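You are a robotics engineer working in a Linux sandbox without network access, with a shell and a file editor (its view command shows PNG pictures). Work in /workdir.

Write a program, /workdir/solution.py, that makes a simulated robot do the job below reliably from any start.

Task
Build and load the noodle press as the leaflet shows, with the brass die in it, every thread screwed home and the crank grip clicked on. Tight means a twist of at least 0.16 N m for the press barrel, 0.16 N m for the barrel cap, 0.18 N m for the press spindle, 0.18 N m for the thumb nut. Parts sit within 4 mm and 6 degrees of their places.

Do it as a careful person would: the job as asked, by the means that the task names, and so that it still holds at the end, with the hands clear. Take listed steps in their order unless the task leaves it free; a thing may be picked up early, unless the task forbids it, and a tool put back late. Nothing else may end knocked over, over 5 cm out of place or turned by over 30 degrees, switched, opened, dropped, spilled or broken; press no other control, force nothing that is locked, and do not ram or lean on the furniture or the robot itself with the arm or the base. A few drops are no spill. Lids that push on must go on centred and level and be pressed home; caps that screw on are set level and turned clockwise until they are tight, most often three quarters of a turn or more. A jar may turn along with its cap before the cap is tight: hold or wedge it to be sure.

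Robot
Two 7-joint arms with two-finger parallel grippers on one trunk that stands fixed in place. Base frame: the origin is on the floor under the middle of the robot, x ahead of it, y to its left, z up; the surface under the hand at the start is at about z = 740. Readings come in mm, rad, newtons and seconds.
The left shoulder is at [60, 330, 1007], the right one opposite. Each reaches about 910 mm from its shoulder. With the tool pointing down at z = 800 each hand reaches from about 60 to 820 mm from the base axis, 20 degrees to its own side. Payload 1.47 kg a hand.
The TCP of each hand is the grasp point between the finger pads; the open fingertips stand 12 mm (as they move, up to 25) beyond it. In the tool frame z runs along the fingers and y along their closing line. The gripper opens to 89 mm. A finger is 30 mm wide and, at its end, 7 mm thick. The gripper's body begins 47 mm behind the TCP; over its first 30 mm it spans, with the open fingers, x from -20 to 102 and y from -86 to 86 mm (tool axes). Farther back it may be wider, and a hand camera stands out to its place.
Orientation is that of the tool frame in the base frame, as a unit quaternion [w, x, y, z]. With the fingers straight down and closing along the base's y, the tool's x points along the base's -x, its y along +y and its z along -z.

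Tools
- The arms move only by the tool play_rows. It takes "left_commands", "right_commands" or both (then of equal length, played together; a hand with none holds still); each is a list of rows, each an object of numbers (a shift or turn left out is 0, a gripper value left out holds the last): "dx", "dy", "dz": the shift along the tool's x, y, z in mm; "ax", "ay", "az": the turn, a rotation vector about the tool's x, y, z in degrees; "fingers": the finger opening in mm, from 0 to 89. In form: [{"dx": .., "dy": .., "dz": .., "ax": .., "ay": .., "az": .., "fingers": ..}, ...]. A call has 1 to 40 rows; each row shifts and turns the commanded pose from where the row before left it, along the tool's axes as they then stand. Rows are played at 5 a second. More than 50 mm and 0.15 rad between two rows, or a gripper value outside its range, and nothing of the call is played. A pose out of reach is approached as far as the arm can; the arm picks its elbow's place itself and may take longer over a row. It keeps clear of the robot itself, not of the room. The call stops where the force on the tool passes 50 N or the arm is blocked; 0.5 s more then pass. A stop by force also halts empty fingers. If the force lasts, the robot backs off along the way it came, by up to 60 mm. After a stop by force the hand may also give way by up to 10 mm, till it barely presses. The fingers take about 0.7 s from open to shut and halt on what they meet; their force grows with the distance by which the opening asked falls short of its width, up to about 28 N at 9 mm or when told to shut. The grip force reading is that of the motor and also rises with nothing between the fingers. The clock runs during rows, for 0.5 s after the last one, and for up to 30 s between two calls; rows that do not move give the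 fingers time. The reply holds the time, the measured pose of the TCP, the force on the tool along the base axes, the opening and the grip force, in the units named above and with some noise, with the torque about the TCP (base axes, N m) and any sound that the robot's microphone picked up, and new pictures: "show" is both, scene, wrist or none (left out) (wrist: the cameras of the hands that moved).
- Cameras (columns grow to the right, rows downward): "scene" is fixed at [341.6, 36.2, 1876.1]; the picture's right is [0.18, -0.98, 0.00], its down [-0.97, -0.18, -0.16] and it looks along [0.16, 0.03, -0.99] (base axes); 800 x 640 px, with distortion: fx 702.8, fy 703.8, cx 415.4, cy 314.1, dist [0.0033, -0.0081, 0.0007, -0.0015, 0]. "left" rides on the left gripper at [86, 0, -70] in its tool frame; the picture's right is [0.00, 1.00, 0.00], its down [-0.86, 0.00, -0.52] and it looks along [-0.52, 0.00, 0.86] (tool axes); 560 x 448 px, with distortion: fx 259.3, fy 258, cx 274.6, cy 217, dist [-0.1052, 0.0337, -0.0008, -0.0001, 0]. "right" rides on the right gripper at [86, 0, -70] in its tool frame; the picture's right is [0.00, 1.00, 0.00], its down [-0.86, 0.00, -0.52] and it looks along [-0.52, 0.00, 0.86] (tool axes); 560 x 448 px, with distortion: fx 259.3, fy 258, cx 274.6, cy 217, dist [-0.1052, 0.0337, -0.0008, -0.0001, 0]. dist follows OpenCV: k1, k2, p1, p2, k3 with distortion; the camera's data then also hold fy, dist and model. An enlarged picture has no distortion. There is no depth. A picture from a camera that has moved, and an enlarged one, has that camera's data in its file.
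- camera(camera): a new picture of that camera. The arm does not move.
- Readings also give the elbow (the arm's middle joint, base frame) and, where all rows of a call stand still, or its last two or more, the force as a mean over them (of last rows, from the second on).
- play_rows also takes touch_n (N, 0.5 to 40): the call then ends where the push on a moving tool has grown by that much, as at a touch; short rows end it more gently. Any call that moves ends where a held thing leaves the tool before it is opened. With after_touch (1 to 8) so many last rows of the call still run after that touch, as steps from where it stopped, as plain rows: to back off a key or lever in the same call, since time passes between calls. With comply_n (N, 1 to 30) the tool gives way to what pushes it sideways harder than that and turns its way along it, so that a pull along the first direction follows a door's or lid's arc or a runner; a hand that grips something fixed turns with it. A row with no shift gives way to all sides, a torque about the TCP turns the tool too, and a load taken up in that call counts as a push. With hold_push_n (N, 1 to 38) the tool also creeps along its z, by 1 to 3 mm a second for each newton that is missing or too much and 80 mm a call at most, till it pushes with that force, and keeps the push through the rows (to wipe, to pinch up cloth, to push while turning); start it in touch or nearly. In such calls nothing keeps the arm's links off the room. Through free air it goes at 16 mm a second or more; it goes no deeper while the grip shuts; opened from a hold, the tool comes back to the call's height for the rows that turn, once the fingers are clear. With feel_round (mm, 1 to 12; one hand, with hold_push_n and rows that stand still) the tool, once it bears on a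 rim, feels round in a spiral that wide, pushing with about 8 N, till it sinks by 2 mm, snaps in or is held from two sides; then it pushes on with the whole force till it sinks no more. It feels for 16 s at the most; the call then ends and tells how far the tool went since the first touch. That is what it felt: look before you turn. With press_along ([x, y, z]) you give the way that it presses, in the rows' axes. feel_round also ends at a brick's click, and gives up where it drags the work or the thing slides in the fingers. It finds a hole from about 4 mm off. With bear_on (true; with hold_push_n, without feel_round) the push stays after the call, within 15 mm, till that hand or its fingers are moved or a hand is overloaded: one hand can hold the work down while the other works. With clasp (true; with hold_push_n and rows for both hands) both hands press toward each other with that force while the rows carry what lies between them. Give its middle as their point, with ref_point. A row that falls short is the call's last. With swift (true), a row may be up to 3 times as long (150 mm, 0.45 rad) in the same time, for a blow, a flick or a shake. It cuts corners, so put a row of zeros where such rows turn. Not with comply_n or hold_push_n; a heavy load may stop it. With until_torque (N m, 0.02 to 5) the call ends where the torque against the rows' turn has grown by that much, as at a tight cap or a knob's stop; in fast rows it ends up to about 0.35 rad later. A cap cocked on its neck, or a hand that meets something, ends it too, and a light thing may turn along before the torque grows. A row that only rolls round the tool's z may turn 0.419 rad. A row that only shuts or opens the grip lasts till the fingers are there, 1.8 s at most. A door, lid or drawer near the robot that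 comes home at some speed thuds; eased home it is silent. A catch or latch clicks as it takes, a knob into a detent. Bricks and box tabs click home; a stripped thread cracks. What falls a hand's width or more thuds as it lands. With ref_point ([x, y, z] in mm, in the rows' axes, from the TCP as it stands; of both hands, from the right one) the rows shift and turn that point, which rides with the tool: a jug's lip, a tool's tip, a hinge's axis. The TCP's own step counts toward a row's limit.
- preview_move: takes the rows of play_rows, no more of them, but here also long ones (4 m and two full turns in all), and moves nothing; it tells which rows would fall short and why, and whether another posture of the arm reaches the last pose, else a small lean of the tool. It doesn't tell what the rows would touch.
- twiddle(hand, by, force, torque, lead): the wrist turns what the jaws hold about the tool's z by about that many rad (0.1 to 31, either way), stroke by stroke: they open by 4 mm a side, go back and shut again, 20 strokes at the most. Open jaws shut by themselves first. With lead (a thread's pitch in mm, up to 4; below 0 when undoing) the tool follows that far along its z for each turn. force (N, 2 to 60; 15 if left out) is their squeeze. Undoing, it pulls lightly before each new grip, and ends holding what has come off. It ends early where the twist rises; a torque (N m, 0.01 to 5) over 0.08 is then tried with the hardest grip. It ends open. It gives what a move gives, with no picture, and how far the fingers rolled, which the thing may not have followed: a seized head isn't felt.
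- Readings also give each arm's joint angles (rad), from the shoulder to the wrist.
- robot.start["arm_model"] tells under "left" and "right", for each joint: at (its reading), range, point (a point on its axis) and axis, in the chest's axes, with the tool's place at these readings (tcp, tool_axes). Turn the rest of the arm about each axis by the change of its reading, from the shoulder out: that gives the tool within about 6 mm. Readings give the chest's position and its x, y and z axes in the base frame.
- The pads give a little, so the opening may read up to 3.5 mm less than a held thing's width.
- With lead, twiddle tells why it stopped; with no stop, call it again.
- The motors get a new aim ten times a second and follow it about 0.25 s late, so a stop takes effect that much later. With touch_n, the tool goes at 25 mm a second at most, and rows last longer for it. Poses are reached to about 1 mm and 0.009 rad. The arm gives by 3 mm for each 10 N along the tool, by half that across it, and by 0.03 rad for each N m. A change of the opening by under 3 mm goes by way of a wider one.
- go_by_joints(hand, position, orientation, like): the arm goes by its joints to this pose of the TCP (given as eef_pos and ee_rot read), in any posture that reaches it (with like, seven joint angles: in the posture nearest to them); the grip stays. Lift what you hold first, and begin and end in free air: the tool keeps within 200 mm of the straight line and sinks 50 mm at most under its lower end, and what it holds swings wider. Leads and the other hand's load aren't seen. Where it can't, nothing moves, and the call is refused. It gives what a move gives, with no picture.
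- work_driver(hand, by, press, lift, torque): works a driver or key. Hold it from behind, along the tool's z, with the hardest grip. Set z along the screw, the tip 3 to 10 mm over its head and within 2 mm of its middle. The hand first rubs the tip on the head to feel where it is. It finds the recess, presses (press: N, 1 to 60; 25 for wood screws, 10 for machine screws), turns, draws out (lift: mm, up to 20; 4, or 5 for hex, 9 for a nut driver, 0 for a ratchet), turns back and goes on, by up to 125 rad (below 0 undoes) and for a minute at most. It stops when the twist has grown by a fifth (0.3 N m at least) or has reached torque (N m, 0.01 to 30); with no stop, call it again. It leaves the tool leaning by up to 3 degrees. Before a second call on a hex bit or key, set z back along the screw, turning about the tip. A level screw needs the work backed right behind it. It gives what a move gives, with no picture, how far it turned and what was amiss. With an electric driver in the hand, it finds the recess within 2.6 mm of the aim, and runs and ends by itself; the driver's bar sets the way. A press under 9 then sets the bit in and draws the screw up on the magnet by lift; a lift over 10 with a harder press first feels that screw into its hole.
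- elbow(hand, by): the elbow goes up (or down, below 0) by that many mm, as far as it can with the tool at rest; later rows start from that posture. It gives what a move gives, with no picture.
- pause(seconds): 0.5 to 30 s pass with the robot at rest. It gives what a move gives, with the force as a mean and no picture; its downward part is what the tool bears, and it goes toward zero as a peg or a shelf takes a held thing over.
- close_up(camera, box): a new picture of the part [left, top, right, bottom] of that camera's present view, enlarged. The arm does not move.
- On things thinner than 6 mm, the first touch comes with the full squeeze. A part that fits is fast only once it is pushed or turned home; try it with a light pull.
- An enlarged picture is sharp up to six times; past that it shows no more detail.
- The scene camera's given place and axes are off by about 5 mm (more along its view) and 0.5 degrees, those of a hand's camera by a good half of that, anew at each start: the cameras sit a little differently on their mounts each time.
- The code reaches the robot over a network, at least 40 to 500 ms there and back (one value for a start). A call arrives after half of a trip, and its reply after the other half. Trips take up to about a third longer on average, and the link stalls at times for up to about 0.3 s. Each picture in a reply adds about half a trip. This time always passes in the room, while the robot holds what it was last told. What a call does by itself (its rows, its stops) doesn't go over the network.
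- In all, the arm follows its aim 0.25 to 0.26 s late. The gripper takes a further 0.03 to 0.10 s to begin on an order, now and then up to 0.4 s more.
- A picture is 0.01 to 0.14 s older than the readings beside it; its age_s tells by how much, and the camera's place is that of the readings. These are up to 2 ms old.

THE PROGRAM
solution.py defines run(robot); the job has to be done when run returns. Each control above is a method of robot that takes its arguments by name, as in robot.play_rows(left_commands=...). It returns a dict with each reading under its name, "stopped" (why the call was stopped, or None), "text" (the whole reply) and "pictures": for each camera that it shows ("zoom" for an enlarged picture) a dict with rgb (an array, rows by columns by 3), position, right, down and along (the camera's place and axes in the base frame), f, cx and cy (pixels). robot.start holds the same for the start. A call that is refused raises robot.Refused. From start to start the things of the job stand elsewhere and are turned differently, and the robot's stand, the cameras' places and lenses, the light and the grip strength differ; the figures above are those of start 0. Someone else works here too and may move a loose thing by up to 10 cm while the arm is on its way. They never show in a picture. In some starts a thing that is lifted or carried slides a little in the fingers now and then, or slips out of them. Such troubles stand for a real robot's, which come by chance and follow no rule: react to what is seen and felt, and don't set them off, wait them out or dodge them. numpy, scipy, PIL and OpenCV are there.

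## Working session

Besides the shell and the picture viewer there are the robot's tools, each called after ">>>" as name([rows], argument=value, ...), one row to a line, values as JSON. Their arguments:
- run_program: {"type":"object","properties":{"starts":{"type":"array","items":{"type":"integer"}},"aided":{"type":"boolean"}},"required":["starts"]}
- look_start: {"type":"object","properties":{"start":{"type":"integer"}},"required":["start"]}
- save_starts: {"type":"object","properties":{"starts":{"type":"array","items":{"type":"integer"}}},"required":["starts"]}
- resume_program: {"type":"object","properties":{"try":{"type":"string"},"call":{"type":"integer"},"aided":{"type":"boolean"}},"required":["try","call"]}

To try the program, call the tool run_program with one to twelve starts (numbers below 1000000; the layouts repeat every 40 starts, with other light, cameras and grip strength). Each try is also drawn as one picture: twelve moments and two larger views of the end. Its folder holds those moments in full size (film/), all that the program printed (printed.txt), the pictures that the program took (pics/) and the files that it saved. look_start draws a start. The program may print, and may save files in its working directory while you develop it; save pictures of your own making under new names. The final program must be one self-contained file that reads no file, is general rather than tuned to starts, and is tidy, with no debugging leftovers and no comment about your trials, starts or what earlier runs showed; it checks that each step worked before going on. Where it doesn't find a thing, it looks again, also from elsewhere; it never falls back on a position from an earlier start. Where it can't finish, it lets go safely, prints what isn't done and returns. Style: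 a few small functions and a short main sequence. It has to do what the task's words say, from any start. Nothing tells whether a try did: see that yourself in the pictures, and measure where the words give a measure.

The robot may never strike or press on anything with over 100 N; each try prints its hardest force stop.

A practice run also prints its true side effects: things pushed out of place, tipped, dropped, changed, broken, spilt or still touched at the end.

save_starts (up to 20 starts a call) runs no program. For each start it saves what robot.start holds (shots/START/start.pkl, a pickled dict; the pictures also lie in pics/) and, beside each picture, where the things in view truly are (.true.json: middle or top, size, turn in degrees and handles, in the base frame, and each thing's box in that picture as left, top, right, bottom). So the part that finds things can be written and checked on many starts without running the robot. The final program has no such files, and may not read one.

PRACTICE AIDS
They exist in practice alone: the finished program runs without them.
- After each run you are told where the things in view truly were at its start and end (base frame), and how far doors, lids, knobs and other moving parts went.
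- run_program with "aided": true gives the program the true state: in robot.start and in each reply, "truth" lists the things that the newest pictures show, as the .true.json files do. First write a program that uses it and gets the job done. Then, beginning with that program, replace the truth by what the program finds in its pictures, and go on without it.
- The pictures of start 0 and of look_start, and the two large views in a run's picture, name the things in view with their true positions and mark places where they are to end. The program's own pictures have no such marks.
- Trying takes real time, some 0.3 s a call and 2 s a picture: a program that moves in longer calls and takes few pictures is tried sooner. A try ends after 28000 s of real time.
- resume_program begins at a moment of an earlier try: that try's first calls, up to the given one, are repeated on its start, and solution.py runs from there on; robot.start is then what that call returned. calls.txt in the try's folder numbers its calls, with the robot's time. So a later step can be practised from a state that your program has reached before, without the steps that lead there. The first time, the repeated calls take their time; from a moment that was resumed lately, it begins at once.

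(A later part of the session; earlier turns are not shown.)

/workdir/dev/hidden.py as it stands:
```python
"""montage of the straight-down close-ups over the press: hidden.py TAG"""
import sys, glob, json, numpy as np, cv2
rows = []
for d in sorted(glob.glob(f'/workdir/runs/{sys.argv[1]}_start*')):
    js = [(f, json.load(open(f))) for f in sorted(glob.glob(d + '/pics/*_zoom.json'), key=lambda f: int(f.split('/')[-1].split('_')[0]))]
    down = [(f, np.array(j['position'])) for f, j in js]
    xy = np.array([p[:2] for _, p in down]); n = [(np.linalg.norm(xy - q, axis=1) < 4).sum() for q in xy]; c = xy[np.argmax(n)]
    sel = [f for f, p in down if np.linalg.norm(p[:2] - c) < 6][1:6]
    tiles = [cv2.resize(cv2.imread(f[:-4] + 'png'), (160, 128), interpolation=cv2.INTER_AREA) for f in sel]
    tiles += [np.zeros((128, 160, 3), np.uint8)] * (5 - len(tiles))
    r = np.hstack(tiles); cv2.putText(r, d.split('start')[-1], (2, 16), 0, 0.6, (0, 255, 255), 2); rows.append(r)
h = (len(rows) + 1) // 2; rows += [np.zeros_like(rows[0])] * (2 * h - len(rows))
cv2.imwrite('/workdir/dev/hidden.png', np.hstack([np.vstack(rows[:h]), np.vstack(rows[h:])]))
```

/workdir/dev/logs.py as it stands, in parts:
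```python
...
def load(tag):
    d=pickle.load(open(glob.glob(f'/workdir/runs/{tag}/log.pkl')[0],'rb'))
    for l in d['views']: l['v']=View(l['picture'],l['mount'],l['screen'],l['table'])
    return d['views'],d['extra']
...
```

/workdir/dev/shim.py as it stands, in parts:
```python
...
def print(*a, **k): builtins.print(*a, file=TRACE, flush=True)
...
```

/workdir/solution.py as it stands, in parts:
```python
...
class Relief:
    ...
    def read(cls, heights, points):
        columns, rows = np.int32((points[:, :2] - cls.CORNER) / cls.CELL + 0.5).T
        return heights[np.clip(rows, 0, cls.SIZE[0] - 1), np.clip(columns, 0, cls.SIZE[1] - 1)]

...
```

>>> run_program(starts=[252,253,254,255,256,257,258,259,260,261,262,263])

```text
start 252: the program ran to its end; ended at 1260 s after 621 calls; force stops 0; side effects: none; picture: runs/054_start252/film.png
truly, at the start (base frame, mm): catch bowl middle [559.0, 209.0, 763.0], turned 177.0 degrees; fine die middle [720.0, 385.0, 747.0], turned -46.0 degrees; slotted die middle [694.0, 52.0, 747.0], turned -60.0 degrees; coarse die middle [586.0, 345.0, 747.0], turned 58.0 degrees; rice dough middle [352.0, -43.0, 769.0], turned -8.0 degrees; press piston middle [781.0, -204.0, 755.0], turned 123.0 degrees; press crank middle [796.0, -302.0, 759.0], turned 154.0 degrees; press barrel middle [812.0, 10.0, 792.0], turned 90.0 degrees; barrel cap middle [457.0, 41.0, 754.0], turned 48.0 degrees; press spindle middle [690.0, -48.0, 799.0], turned -84.0 degrees; thumb nut middle [694.0, -216.0, 747.0], turned -169.0 degrees; crank grip middle [699.0, -132.0, 791.0], turned -84.0 degrees; dough saucer middle [540.0, -230.0, 747.0], turned -90.0 degrees
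truly, at the end (base frame, mm): catch bowl middle [566.0, 0.0, 783.0], turned 164.0 degrees; slotted die middle [566.0, 114.0, 762.0], turned -107.0 degrees; coarse die middle [564.0, -114.0, 762.0], turned -101.0 degrees; press piston middle [565.0, 1.0, 932.0], turned 137.0 degrees; press crank middle [566.0, -34.0, 1047.0], turned -90.0 degrees; press barrel middle [565.0, 0.0, 898.0], turned -90.0 degrees; barrel cap middle [565.0, 0.0, 953.0], turned -86.0 degrees; press spindle middle [565.0, 0.0, 1001.0], turned -122.0 degrees; thumb nut middle [565.0, 0.0, 1048.0], turned 159.0 degrees; crank grip middle [566.0, -70.0, 1061.0], turned -72.0 degrees
Trying again, because the coarse die slipped out of the fingers.
The press is built and loaded.

start 253: the program ran to its end; ended at 1214 s after 608 calls; force stops 0; side effects: none; picture: runs/054_start253/film.png
truly, at the start (base frame, mm): catch bowl middle [526.0, 176.0, 763.0], turned -95.0 degrees; fine die middle [635.0, -11.0, 747.0], turned 67.0 degrees; slotted die middle [382.0, 13.0, 747.0], turned -98.0 degrees; coarse die middle [334.0, 154.0, 747.0], turned -94.0 degrees; rice dough middle [438.0, -500.0, 769.0], turned -141.0 degrees; press piston middle [671.0, -346.0, 755.0], turned -60.0 degrees; press crank middle [753.0, -145.0, 759.0], turned 176.0 degrees; press barrel middle [666.0, 169.0, 792.0], turned 142.0 degrees; barrel cap middle [409.0, -113.0, 754.0], turned 139.0 degrees; press spindle middle [658.0, -128.0, 799.0], turned -109.0 degrees; thumb nut middle [543.0, -392.0, 747.0], turned -52.0 degrees; crank grip middle [631.0, -208.0, 791.0], turned -109.0 degrees; dough saucer middle [490.0, -280.0, 747.0], turned -90.0 degrees; spindle rack middle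 [644.0, -170.0, 761.0], turned -109.0 degrees
truly, at the end (base frame, mm): catch bowl middle [517.0, -50.0, 783.0], turned -157.0 degrees; slotted die middle [514.0, 66.0, 762.0], turned -54.0 degrees; coarse die middle [515.0, -166.0, 762.0], turned -78.0 degrees; press crank middle [516.0, -84.0, 1047.0], turned -88.0 degrees; press barrel middle [515.0, -50.0, 898.0], turned -68.0 degrees; barrel cap middle [515.0, -50.0, 953.0], turned -87.0 degrees; press spindle middle [515.0, -50.0, 1001.0], turned -143.0 degrees; thumb nut middle [515.0, -50.0, 1048.0], turned -47.0 degrees; crank grip middle [517.0, -120.0, 1061.0], turned -91.0 degrees
The press is built and loaded.

start 254: the program ran to its end; ended at 1621 s after 770 calls; force stops 0; side effects: none; picture: runs/054_start254/film.png
truly, at the start (base frame, mm): catch bowl middle [638.0, 330.0, 763.0], turned 5.0 degrees; fine die middle [712.0, 70.0, 747.0], turned -41.0 degrees; slotted die middle [695.0, 176.0, 747.0], turned 56.0 degrees; coarse die middle [333.0, 171.0, 747.0], turned 60.0 degrees; rice dough middle [434.0, -389.0, 769.0], turned -81.0 degrees; press piston middle [668.0, -328.0, 755.0], turned 142.0 degrees; press crank middle [852.0, -195.0, 759.0], turned -72.0 degrees; press barrel middle [756.0, -116.0, 792.0], turned 160.0 degrees; barrel cap middle [651.0, -27.0, 754.0], turned 68.0 degrees; press spindle middle [647.0, -138.0, 799.0], turned -102.0 degrees; thumb nut middle [593.0, -296.0, 747.0], turned -44.0 degrees; crank grip middle [629.0, -221.0, 791.0], turned -102.0 degrees; dough saucer middle [490.0, -280.0, 747.0], turned -90.0 degrees; spindle rack middle [637.0, -182.0, 761.0], turned -102.0 degrees
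truly, at the end (base frame, mm): catch bowl middle [516.0, -50.0, 783.0], turned -112.0 degrees; slotted die middle [515.0, 66.0, 762.0], turned 162.0 degrees; coarse die middle [514.0, -165.0, 762.0], turned 75.0 degrees; press crank middle [515.0, -84.0, 1047.0], turned -91.0 degrees; press barrel middle [515.0, -50.0, 898.0], turned -5.0 degrees; barrel cap middle [515.0, -50.0, 953.0], turned 68.0 degrees; press spindle middle [515.0, -50.0, 1001.0], turned -91.0 degrees; thumb nut middle [515.0, -50.0, 1048.0], turned -57.0 degrees; crank grip middle [514.0, -120.0, 1061.0], turned -89.0 degrees
Trying again, because the catch bowl slipped out of the fingers.
Trying again, because the press spindle slipped out of the fingers.
The press is built and loaded.

start 255: the program ran to its end; ended at 1383 s after 597 calls; force stops 0; side effects: none; picture: runs/054_start255/film.png
truly, at the start (base frame, mm): catch bowl middle [429.0, 64.0, 763.0], turned 121.0 degrees; fine die middle [665.0, 27.0, 747.0], turned -30.0 degrees; slotted die middle [602.0, 383.0, 747.0], turned 76.0 degrees; coarse die middle [728.0, 311.0, 747.0], turned 56.0 degrees; rice dough middle [843.0, -121.0, 769.0], turned 27.0 degrees; press piston middle [368.0, -60.0, 755.0], turned -23.0 degrees; press crank middle [799.0, -213.0, 759.0], turned -86.0 degrees; press barrel middle [600.0, 273.0, 792.0], turned 27.0 degrees; barrel cap middle [604.0, -412.0, 754.0], turned 143.0 degrees; press spindle middle [692.0, -151.0, 799.0], turned -114.0 degrees; thumb nut middle [412.0, -397.0, 747.0], turned 152.0 degrees; crank grip middle [658.0, -229.0, 791.0], turned -114.0 degrees; dough saucer middle [540.0, -230.0, 747.0], turned -90.0 degrees
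truly, at the end (base frame, mm): catch bowl middle [567.0, 0.0, 783.0], turned 74.0 degrees; slotted die middle [565.0, 114.0, 762.0], turned 121.0 degrees; coarse die middle [564.0, -116.0, 762.0], turned 116.0 degrees; press crank middle [566.0, -34.0, 1047.0], turned -89.0 degrees; press barrel middle [565.0, 0.0, 898.0], turned 176.0 degrees; barrel cap middle [565.0, 0.0, 953.0], turned -172.0 degrees; press spindle middle [565.0, 0.0, 1001.0], turned -154.0 degrees; thumb nut middle [565.0, 0.0, 1048.0], turned 159.0 degrees; crank grip middle [567.0, -70.0, 1061.0], turned -88.0 degrees
Trying again, because the fingers missed the coarse die.
The press is built and loaded.

start 256: the program ran to its end; ended at 2023 s after 880 calls; force stops 0; side effects: none; picture: runs/054_start256/film.png
truly, at the start (base frame, mm): catch bowl middle [388.0, 137.0, 763.0], turned -19.0 degrees; fine die middle [611.0, 86.0, 747.0], turned -175.0 degrees; slotted die middle [615.0, 407.0, 747.0], turned 76.0 degrees; coarse die middle [450.0, 255.0, 747.0], turned -15.0 degrees; rice dough middle [689.0, 10.0, 769.0], turned -2.0 degrees; press piston middle [648.0, -258.0, 755.0], turned -49.0 degrees; press crank middle [762.0, -294.0, 759.0], turned 13.0 degrees; press barrel middle [793.0, -46.0, 792.0], turned 105.0 degrees; barrel cap middle [361.0, -56.0, 754.0], turned 176.0 degrees; press spindle middle [666.0, -62.0, 799.0], turned -88.0 degrees; thumb nut middle [762.0, -177.0, 747.0], turned 49.0 degrees; crank grip middle [669.0, -146.0, 791.0], turned -88.0 degrees; charcoal basket middle [443.0, -980.0, 768.0], turned -90.0 degrees
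truly, at the end (base frame, mm): catch bowl middle [516.0, 0.0, 783.0], turned -64.0 degrees; slotted die middle [515.0, 114.0, 762.0], turned -15.0 degrees; coarse die middle [514.0, -115.0, 762.0], turned -90.0 degrees; press crank middle [516.0, -34.0, 1047.0], turned -88.0 degrees; press barrel middle [515.0, 0.0, 898.0], turned -60.0 degrees; barrel cap middle [515.0, 0.0, 953.0], turned 160.0 degrees; press spindle middle [515.0, 0.0, 1001.0], turned -126.0 degrees; thumb nut middle [515.0, 0.0, 1048.0], turned 39.0 degrees; crank grip middle [518.0, -70.0, 1061.0], turned -105.0 degrees
Trying again, because the press crank slipped out of the fingers.
Trying again, because the crank grip slipped out of the fingers.
Trying again, because the crank grip slipped out of the fingers.
The press is built and loaded.

start 257: the program ran to its end; ended at 1534 s after 691 calls; force stops 0; side effects: none; picture: runs/054_start257/film.png
truly, at the start (base frame, mm): catch bowl middle [595.0, 289.0, 763.0], turned 92.0 degrees; fine die middle [715.0, 25.0, 747.0], turned 5.0 degrees; slotted die middle [562.0, 477.0, 747.0], turned -131.0 degrees; coarse die middle [754.0, 297.0, 747.0], turned 9.0 degrees; rice dough middle [624.0, 73.0, 769.0], turned 9.0 degrees; press piston middle [770.0, -217.0, 755.0], turned 135.0 degrees; press crank middle [613.0, -271.0, 759.0], turned -79.0 degrees; press barrel middle [332.0, 55.0, 792.0], turned 151.0 degrees; barrel cap middle [352.0, -54.0, 754.0], turned -167.0 degrees; press spindle middle [618.0, -33.0, 799.0], turned -84.0 degrees; thumb nut middle [819.0, -100.0, 747.0], turned 63.0 degrees; crank grip middle [627.0, -118.0, 791.0], turned -84.0 degrees; dough saucer middle [490.0, -180.0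, 747.0], turned -90.0 degrees; spindle rack middle [623.0, -78.0, 761.0], turned -84.0 degrees
truly, at the end (base frame, mm): catch bowl middle [517.0, 50.0, 783.0], turned 8.0 degrees; slotted die middle [516.0, 165.0, 762.0], turned 139.0 degrees; coarse die middle [515.0, -65.0, 762.0], turned -75.0 degrees; press crank middle [516.0, 16.0, 1047.0], turned -89.0 degrees; press barrel middle [515.0, 50.0, 898.0], turned -14.0 degrees; barrel cap middle [515.0, 50.0, 953.0], turned -167.0 degrees; press spindle middle [515.0, 50.0, 1001.0], turned -122.0 degrees; thumb nut middle [515.0, 50.0, 1048.0], turned 63.0 degrees; crank grip middle [516.0, -20.0, 1061.0], turned -70.0 degrees
Trying again, because the coarse die slipped out of the fingers.
Trying again, because the catch bowl slipped out of the fingers.
The press is built and loaded.

start 258: the program ran to its end; ended at 1462 s after 737 calls; force stops 0; side effects: none; picture: runs/054_start258/film.png
truly, at the start (base frame, mm): catch bowl middle [405.0, 115.0, 763.0], turned 120.0 degrees; fine die middle [686.0, 65.0, 747.0], turned -70.0 degrees; slotted die middle [728.0, 290.0, 747.0], turned -103.0 degrees; coarse die middle [603.0, 198.0, 747.0], turned -33.0 degrees; rice dough middle [647.0, -303.0, 769.0], turned 119.0 degrees; press piston middle [396.0, -302.0, 755.0], turned -169.0 degrees; press crank middle [883.0, -289.0, 759.0], turned 114.0 degrees; press barrel middle [787.0, 114.0, 792.0], turned 56.0 degrees; barrel cap middle [534.0, -497.0, 754.0], turned -93.0 degrees; press spindle middle [699.0, -122.0, 799.0], turned -92.0 degrees; thumb nut middle [712.0, -9.0, 747.0], turned 37.0 degrees; crank grip middle [696.0, -207.0, 791.0], turned -92.0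 degrees; dough saucer middle [540.0, -280.0, 747.0], turned -90.0 degrees
truly, at the end (base frame, mm): catch bowl middle [567.0, -50.0, 783.0], turned 73.0 degrees; slotted die middle [565.0, 64.0, 762.0], turned -12.0 degrees; coarse die middle [566.0, -166.0, 762.0], turned -3.0 degrees; press crank middle [564.0, -84.0, 1047.0], turned -90.0 degrees; press barrel middle [565.0, -50.0, 898.0], turned -140.0 degrees; barrel cap middle [565.0, -50.0, 953.0], turned -42.0 degrees; press spindle middle [565.0, -50.0, 1001.0], turned -119.0 degrees; thumb nut middle [565.0, -50.0, 1048.0], turned 60.0 degrees; crank grip middle [564.0, -120.0, 1061.0], turned -73.0 degrees
Trying again, because the barrel cap slipped out of the fingers.
The press is built and loaded.

start 259: the program ran to its end; ended at 1506 s after 686 calls; force stops 0; side effects: none; picture: runs/054_start259/film.png
truly, at the start (base frame, mm): catch bowl middle [426.0, 144.0, 763.0], turned -157.0 degrees; fine die middle [707.0, 87.0, 747.0], turned 105.0 degrees; slotted die middle [733.0, 237.0, 747.0], turned -144.0 degrees; coarse die middle [666.0, -39.0, 747.0], turned -61.0 degrees; rice dough middle [403.0, -309.0, 769.0], turned 70.0 degrees; press piston middle [504.0, -526.0, 755.0], turned 110.0 degrees; press crank middle [900.0, -345.0, 759.0], turned -154.0 degrees; press barrel middle [637.0, 206.0, 792.0], turned 179.0 degrees; barrel cap middle [841.0, -175.0, 754.0], turned 158.0 degrees; press spindle middle [684.0, -183.0, 799.0], turned -102.0 degrees; thumb nut middle [798.0, -502.0, 747.0], turned 113.0 degrees; crank grip middle [666.0, -266.0, 791.0], turned -102.0 degrees
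truly, at the end (base frame, mm): catch bowl middle [566.0, -100.0, 783.0], turned 144.0 degrees; slotted die middle [564.0, 14.0, 762.0], turned -98.0 degrees; coarse die middle [565.0, -214.0, 762.0], turned -136.0 degrees; press crank middle [564.0, -134.0, 1047.0], turned -91.0 degrees; press barrel middle [565.0, -100.0, 898.0], turned -32.0 degrees; barrel cap middle [565.0, -100.0, 953.0], turned 171.0 degrees; press spindle middle [565.0, -100.0, 1001.0], turned -140.0 degrees; thumb nut middle [565.0, -100.0, 1048.0], turned 136.0 degrees; crank grip middle [564.0, -170.0, 1061.0], turned -89.0 degrees
Trying again, because the fine die slipped out of the fingers.
The press is built and loaded.

start 260: the program ran to its end; ended at 1315 s after 613 calls; force stops 0; side effects: none; picture: runs/054_start260/film.png
truly, at the start (base frame, mm): catch bowl middle [464.0, 6.0, 763.0], turned 8.0 degrees; fine die middle [803.0, -1.0, 747.0], turned 120.0 degrees; slotted die middle [572.0, 342.0, 747.0], turned 41.0 degrees; coarse die middle [656.0, 153.0, 747.0], turned 53.0 degrees; rice dough middle [735.0, -99.0, 769.0], turned -120.0 degrees; press piston middle [672.0, -565.0, 755.0], turned -154.0 degrees; press crank middle [750.0, -389.0, 759.0], turned 154.0 degrees; press barrel middle [894.0, -126.0, 792.0], turned -86.0 degrees; barrel cap middle [881.0, -280.0, 754.0], turned 92.0 degrees; press spindle middle [752.0, -209.0, 799.0], turned -90.0 degrees; thumb nut middle [678.0, -293.0, 747.0], turned 146.0 degrees; crank grip middle [753.0, -294.0, 791.0], turned -90.0 degrees; dough saucer middle [590.0, -330.0, 747.0], turned -90.0 degrees
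truly, at the end (base frame, mm): catch bowl middle [616.0, -100.0, 783.0], turned -41.0 degrees; slotted die middle [615.0, 14.0, 762.0], turned 130.0 degrees; coarse die middle [615.0, -216.0, 762.0], turned 84.0 degrees; press crank middle [615.0, -134.0, 1047.0], turned -91.0 degrees; press barrel middle [615.0, -100.0, 898.0], turned 109.0 degrees; barrel cap middle [615.0, -100.0, 953.0], turned 122.0 degrees; press spindle middle [615.0, -100.0, 1001.0], turned -123.0 degrees; thumb nut middle [615.0, -100.0, 1048.0], turned 151.0 degrees; crank grip middle [614.0, -170.0, 1061.0], turned -59.0 degrees
The press is built and loaded.

start 261: the program ran to its end; ended at 1699 s after 748 calls; force stops 0; side effects: none; picture: runs/054_start261/film.png
truly, at the start (base frame, mm): catch bowl middle [561.0, 97.0, 763.0], turned -84.0 degrees; fine die middle [787.0, 46.0, 747.0], turned -147.0 degrees; slotted die middle [596.0, 304.0, 747.0], turned -94.0 degrees; coarse die middle [685.0, 163.0, 747.0], turned -40.0 degrees; rice dough middle [684.0, -18.0, 769.0], turned 5.0 degrees; press piston middle [837.0, -304.0, 755.0], turned -136.0 degrees; press crank middle [866.0, -158.0, 759.0], turned 111.0 degrees; press barrel middle [753.0, 260.0, 792.0], turned 12.0 degrees; barrel cap middle [556.0, -439.0, 754.0], turned 44.0 degrees; press spindle middle [681.0, -109.0, 799.0], turned -56.0 degrees; thumb nut middle [674.0, -351.0, 747.0], turned 118.0 degrees; crank grip middle [728.0, -179.0, 791.0], turned -56.0 degrees; dough saucer middle [540.0, -330.0, 747.0], turned -90.0 degrees; spindle rack middle [706.0, -146.0, 761.0], turned -56.0 degrees
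truly, at the end (base frame, mm): catch bowl middle [567.0, -100.0, 783.0], turned -57.0 degrees; slotted die middle [566.0, 14.0, 762.0], turned -4.0 degrees; coarse die middle [566.0, -215.0, 762.0], turned -20.0 degrees; rice dough middle [564.0, -101.0, 888.0], turned 2.0 degrees; press crank middle [564.0, -134.0, 1047.0], turned -92.0 degrees; press barrel middle [565.0, -100.0, 898.0], turned 148.0 degrees; barrel cap middle [565.0, -100.0, 953.0], turned 90.0 degrees; press spindle middle [565.0, -100.0, 1001.0], turned -93.0 degrees; thumb nut middle [565.0, -100.0, 1048.0], turned 113.0 degrees; crank grip middle [563.0, -170.0, 1061.0], turned -134.0 degrees
Trying again, because the coarse die slipped out of the fingers.
Trying again, because the coarse die slipped out of the fingers.
The press is built and loaded.

start 262: the program ran to its end; ended at 1265 s after 590 calls; force stops 0; side effects: none; picture: runs/054_start262/film.png
truly, at the start (base frame, mm): catch bowl middle [554.0, 66.0, 763.0], turned -77.0 degrees; fine die middle [783.0, -227.0, 747.0], turned 140.0 degrees; slotted die middle [668.0, -77.0, 747.0], turned -72.0 degrees; coarse die middle [693.0, 176.0, 747.0], turned 135.0 degrees; rice dough middle [341.0, -213.0, 769.0], turned 150.0 degrees; press piston middle [663.0, -515.0, 755.0], turned -49.0 degrees; press crank middle [742.0, -391.0, 759.0], turned 71.0 degrees; press barrel middle [394.0, 211.0, 792.0], turned 23.0 degrees; barrel cap middle [617.0, -401.0, 754.0], turned -122.0 degrees; press spindle middle [665.0, -164.0, 799.0], turned -111.0 degrees; thumb nut middle [473.0, -588.0, 747.0], turned -86.0 degrees; crank grip middle [634.0, -243.0, 791.0], turned -111.0 degrees; dough saucer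 middle [490.0, -380.0, 747.0], turned -90.0 degrees; spindle rack middle [649.0, -206.0, 761.0], turned -111.0 degrees
truly, at the end (base frame, mm): catch bowl middle [517.0, -150.0, 783.0], turned -74.0 degrees; slotted die middle [515.0, -35.0, 762.0], turned -27.0 degrees; coarse die middle [515.0, -266.0, 762.0], turned 165.0 degrees; press crank middle [514.0, -184.0, 1047.0], turned -91.0 degrees; press barrel middle [515.0, -150.0, 898.0], turned 158.0 degrees; barrel cap middle [515.0, -150.0, 953.0], turned -84.0 degrees; press spindle middle [515.0, -150.0, 1001.0], turned -169.0 degrees; thumb nut middle [515.0, -150.0, 1048.0], turned -76.0 degrees; crank grip middle [513.0, -220.0, 1061.0], turned 137.0 degrees
Trying again, because the barrel cap is not where it was.
The press is built and loaded.

start 263: the program ran to its end; ended at 1286 s after 619 calls; force stops 0; side effects: none; picture: runs/054_start263/film.png
truly, at the start (base frame, mm): catch bowl middle [594.0, 277.0, 763.0], turned -83.0 degrees; fine die middle [697.0, 418.0, 747.0], turned -163.0 degrees; slotted die middle [344.0, 295.0, 747.0], turned -66.0 degrees; coarse die middle [522.0, 475.0, 747.0], turned 171.0 degrees; rice dough middle [577.0, -299.0, 769.0], turned 37.0 degrees; press piston middle [377.0, -86.0, 755.0], turned 119.0 degrees; press crank middle [719.0, -237.0, 759.0], turned -48.0 degrees; press barrel middle [731.0, 249.0, 792.0], turned -178.0 degrees; barrel cap middle [375.0, -315.0, 754.0], turned 158.0 degrees; press spindle middle [667.0, 106.0, 799.0], turned -66.0 degrees; thumb nut middle [604.0, -125.0, 747.0], turned -14.0 degrees; crank grip middle [702.0, 29.0, 791.0], turned -66.0 degrees; dough saucer middle [490.0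, -180.0, 747.0], turned -90.0 degrees
truly, at the end (base frame, mm): catch bowl middle [517.0, 50.0, 783.0], turned -160.0 degrees; slotted die middle [515.0, 163.0, 762.0], turned 8.0 degrees; coarse die middle [516.0, -65.0, 762.0], turned 66.0 degrees; press crank middle [516.0, 16.0, 1047.0], turned -90.0 degrees; press barrel middle [515.0, 50.0, 898.0], turned -28.0 degrees; barrel cap middle [515.0, 50.0, 953.0], turned -157.0 degrees; press spindle middle [515.0, 50.0, 1001.0], turned -125.0 degrees; thumb nut middle [515.0, 50.0, 1048.0], turned 39.0 degrees; crank grip middle [516.0, -20.0, 1061.0], turned 16.0 degrees
The press is built and loaded.
```

```bash
cd /workdir && cmp solution.py dev/solution_v054.py && echo same && wc -l solution.py && python -c "import ast;ast.parse(open('solution.py').read());print('parses')" && grep -nE "open\(|pickle|truth|\.true|imwrite|\.save\(|np\.load|start [0-9]|debug" solution.py; ls runs | tail -15; python dev/hidden.py 054; ls -la dev/hidden.png
```

```text
same
1702 solution.py
parses
1000:    def is_open(self, place):
1033:                            if score > 0.45 and self.is_open(apply(pose, middle(shape)))][:4]
1045:                if self.is_open(place) and all(length(place - twin) > 5 for twin in twins):
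053_start243
053_start245
053_start59
054_start252
054_start253
054_start254
054_start255
054_start256
054_start257
054_start258
054_start259
054_start260
054_start261
054_start262
054_start263
-rw-r--r-- 1 agent agent 1984505 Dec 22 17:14 dev/hidden.png
```

View /workdir/dev/hidden.png

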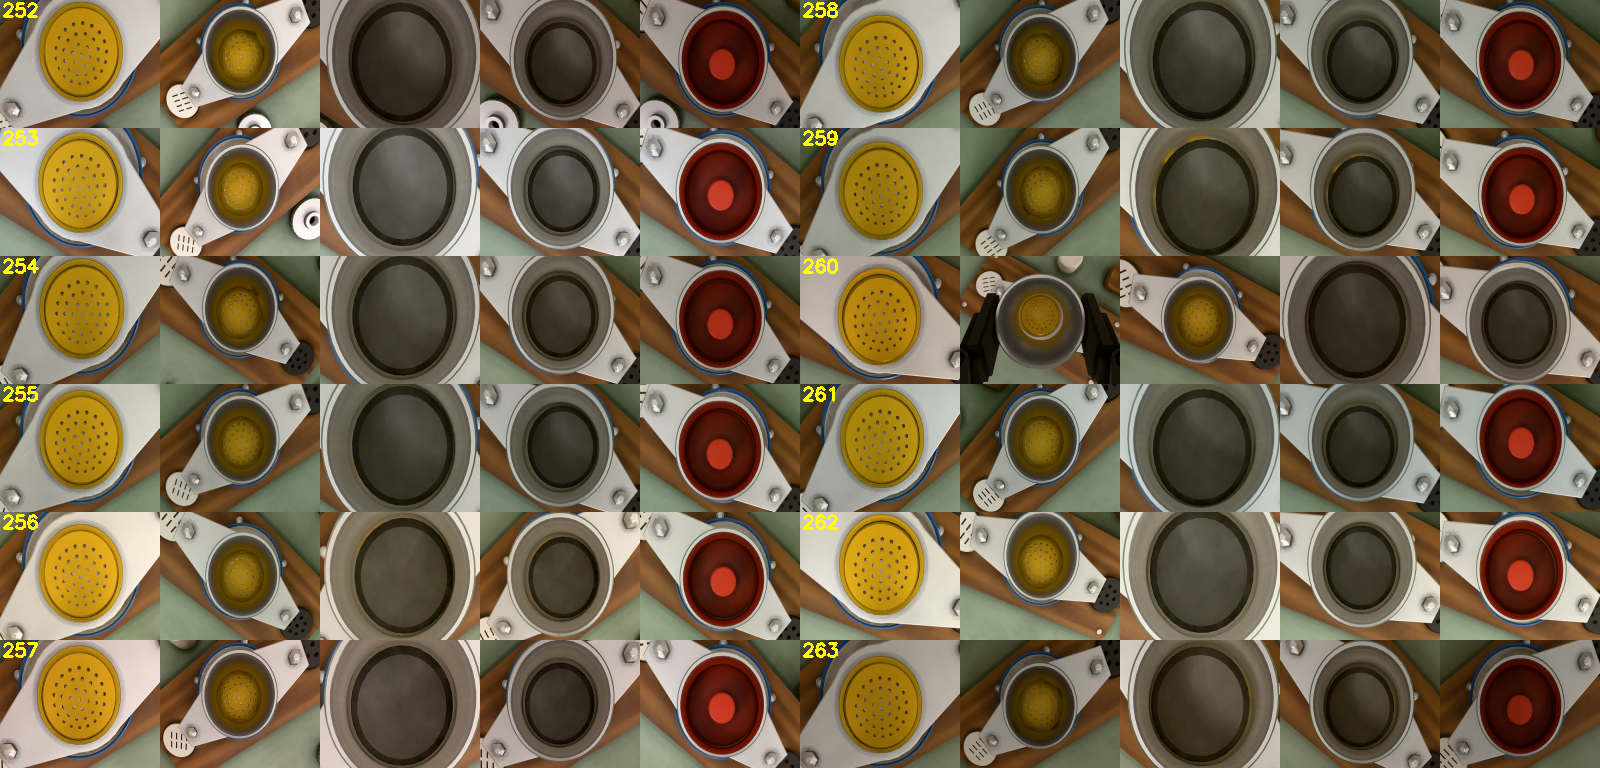

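View /workdir/runs/054_start256/film.png

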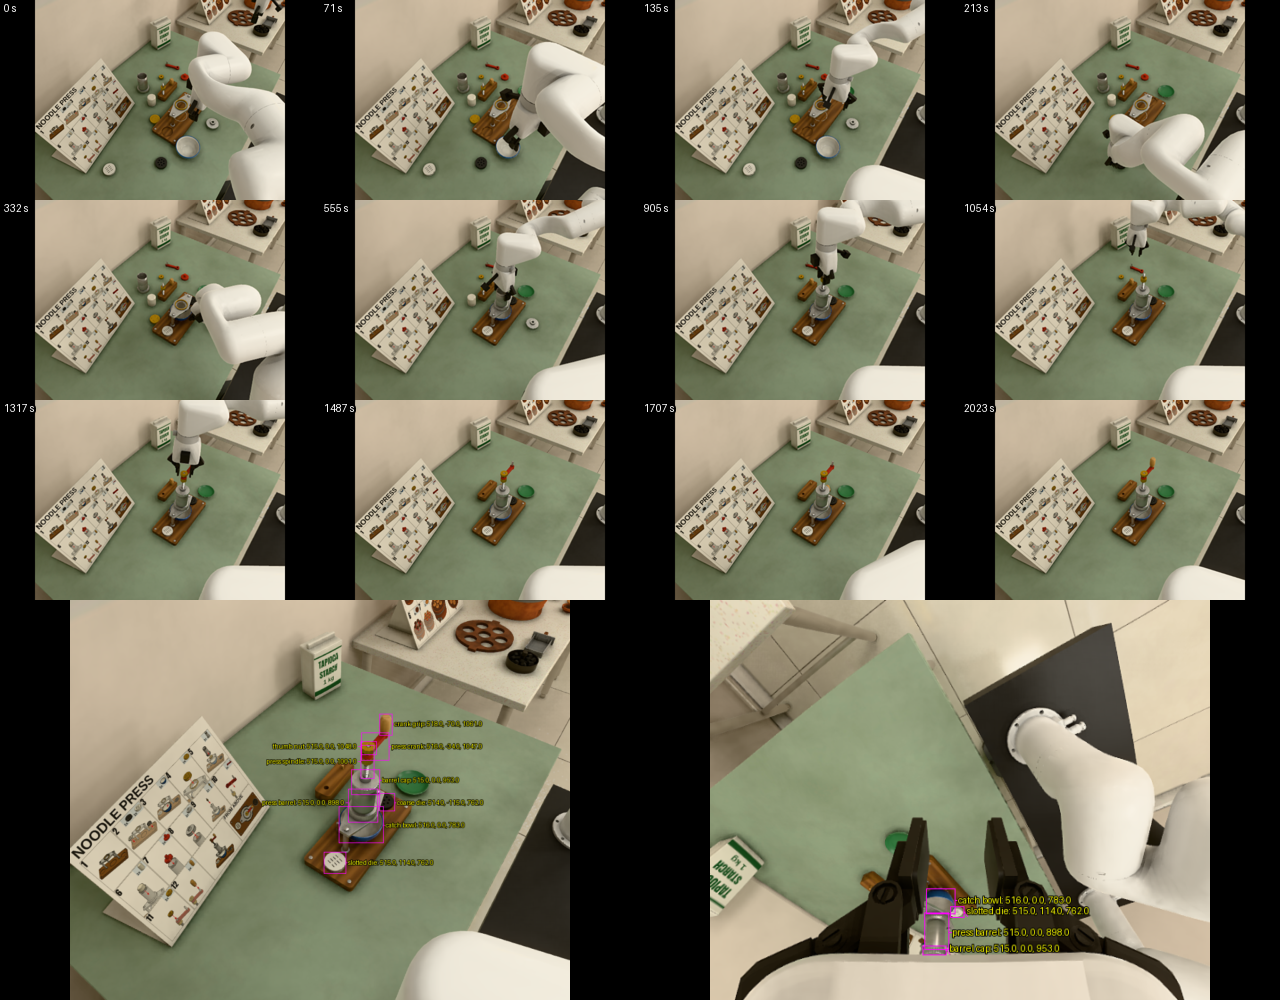

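```bash
cd /workdir && cat dev/hidden.py | head -40; for d in runs/054_start*; do echo "== $d"; tail -n 6 $d/printed.txt; done; grep -n "#" solution.py | head -60
```

```text
"""montage of the straight-down close-ups over the press: hidden.py TAG"""
import sys, glob, json, numpy as np, cv2
rows = []
for d in sorted(glob.glob(f'/workdir/runs/{sys.argv[1]}_start*')):
    js = [(f, json.load(open(f))) for f in sorted(glob.glob(d + '/pics/*_zoom.json'), key=lambda f: int(f.split('/')[-1].split('_')[0]))]
    down = [(f, np.array(j['position'])) for f, j in js]
    xy = np.array([p[:2] for _, p in down]); n = [(np.linalg.norm(xy - q, axis=1) < 4).sum() for q in xy]; c = xy[np.argmax(n)]
    sel = [f for f, p in down if np.linalg.norm(p[:2] - c) < 6][1:6]
    tiles = [cv2.resize(cv2.imread(f[:-4] + 'png'), (160, 128), interpolation=cv2.INTER_AREA) for f in sel]
    tiles += [np.zeros((128, 160, 3), np.uint8)] * (5 - len(tiles))
    r = np.hstack(tiles); cv2.putText(r, d.split('start')[-1], (2, 16), 0, 0.6, (0, 255, 255), 2); rows.append(r)
h = (len(rows) + 1) // 2; rows += [np.zeros_like(rows[0])] * (2 * h - len(rows))
cv2.imwrite('/workdir/dev/hidden.png', np.hstack([np.vstack(rows[:h]), np.vstack(rows[h:])]))
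== runs/054_start252
Trying again, because the coarse die slipped out of the fingers.
The press is built and loaded.
== runs/054_start253
The press is built and loaded.
== runs/054_start254
Trying again, because the catch bowl slipped out of the fingers.
Trying again, because the press spindle slipped out of the fingers.
The press is built and loaded.
== runs/054_start255
Trying again, because the fingers missed the coarse die.
The press is built and loaded.
== runs/054_start256
Trying again, because the press crank slipped out of the fingers.
Trying again, because the crank grip slipped out of the fingers.
Trying again, because the crank grip slipped out of the fingers.
The press is built and loaded.
== runs/054_start257
Trying again, because the coarse die slipped out of the fingers.
Trying again, because the catch bowl slipped out of the fingers.
The press is built and loaded.
== runs/054_start258
Trying again, because the barrel cap slipped out of the fingers.
The press is built and loaded.
== runs/054_start259
Trying again, because the fine die slipped out of the fingers.
The press is built and loaded.
== runs/054_start260
The press is built and loaded.
== runs/054_start261
Trying again, because the coarse die slipped out of the fingers.
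Trying again, because the coarse die slipped out of the fingers.
The press is built and loaded.
== runs/054_start262
Trying again, because the barrel cap is not where it was.
The press is built and loaded.
== runs/054_start263
The press is built and loaded.
29:# ---------------------------------------------------------------- geometry
73:# A shape is a list of convex pieces, each a colour and its corner points.
114:# ---------------------------------------------------------------- the things
148:REVERSIBLE = ("slotted die", "coarse die", "fine die", DOUGH)     # alike at both ends
149:WALLS = block("wall", (-700, 700), (800, 1100), (0, 900))       # beside the table, in the stand's frame
150:PIN = frame((70, 0, 12))        # the grip's place on the crank
151:# Where a part that lies on its side is held: the width there and the place, if that isn't its middle.
168:    width: float                # between the fingers
169:    bite: float                 # the fingertips' height over its foot
170:    rim: float                  # where it reaches the mouth of its place
171:    rest: float                 # where it is let go
172:    seat: float                 # where it is home
173:    aside: float = 0.0          # its place along the board
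174:    leeway: float = 2.5         # by how much it may stop short and yet not be caught on the mouth
175:    lead: float = 0.0           # its thread's pitch
195:# ---------------------------------------------------------------- seeing
472:# ---------------------------------------------------------------- the arms
473:# A stance is the vector (x, y, z, yaw, tilt, lean) of a tool. With all angles 0 its fingers point
474:# down and its camera lies toward +x; tilt turns it about the closing line and lifts the camera.
552:        self.mount = np.eye(4)      # the correction of its camera's pose
553:        self.stand = None           # the stand's pose as this arm measures it
554:        self.load = None            # its hold on a part
555:        self.heard = []             # the sounds during its moves
623:            for _ in range(3):      # the robot halts the next calls too, until the fingers are open
713:# ---------------------------------------------------------------- finding room
715:TRAVEL_GAP = 16                 # the room kept on the way
716:GAPS = (12, 8, 5, 2)            # the room that is tried for beside the hand at work
717:SLACK = 12                      # by how much the fingers are opened wider than a part
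807:            way = way[-1:]      # straight up is always a way out
825:# ---------------------------------------------------------------- knowing the table
827:FAR = 740                       # the leaflet and the starch stand beyond this x
829:SURE = {"stand": 0.5, "rack": 0.55, CRANK: 0.55, BARREL: 0.62}      # scores that need no second look
830:# The stances from which the left hand looks over the table; the right hand's are mirrored.
873:        self.fitted = []            # the parts that are in their places
874:        self.racked = set(IN_RACK)  # the parts that still stand in the rack
875:        self.busy = None            # the part that is being handled
876:        self.turned = 0.0           # by how many rad it has been screwed
878:        self.tall = np.uint8(x > FAR)               # where something tall may stand
879:        self.slopes = np.where(y > -200, 2.2, 100)  # the leaflet, on the left, leans back
1085:# ---------------------------------------------------------------- choosing grasps
1087:ENTRY = frame((-105, 0, 16))    # from here the bowl is carried in under the bridge
1249:# ---------------------------------------------------------------- handling parts
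1435:# ---------------------------------------------------------------- making parts fast
1527:    if name == NUT and bench.turned < needed - 3:       # the crank wanders until the nut is nearly home
1576:    if name == DOUGH:       # in the barrel's shade it has no colour, but it hides the brass die
1601:# ---------------------------------------------------------------- when things go wrong
1661:# ---------------------------------------------------------------- the job
```

```bash
cd /workdir && python - <<'E'
import glob, json, numpy as np, cv2
d='runs/054_start260'
js=[(f,json.load(open(f))) for f in sorted(glob.glob(d+'/pics/*_zoom.json'),key=lambda f:int(f.split('/')[-1].split('_')[0]))]
xy=np.array([j['position'][:2] for _,j in js]); c=xy[np.argmax([(np.linalg.norm(xy-q,axis=1)<4).sum() for q in xy])]
sel=[f for (f,_),p in zip(js,xy) if np.linalg.norm(p-c)<6][5:8]
cv2.imwrite('dev/hidden260.png',np.hstack([cv2.resize(cv2.imread(f[:-4]+'png'),(280,224)) for f in sel])); print(sel)
E
```

```text
['runs/054_start260/pics/349_zoom.json', 'runs/054_start260/pics/381_zoom.json', 'runs/054_start260/pics/431_zoom.json']
```

View /workdir/dev/hidden260.png

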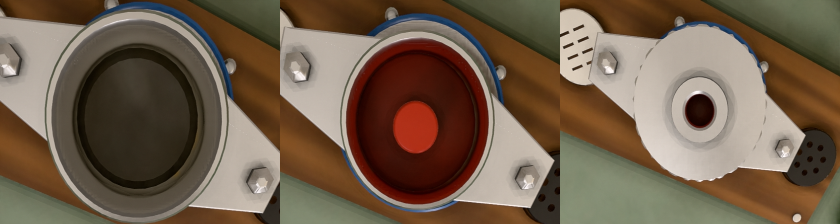

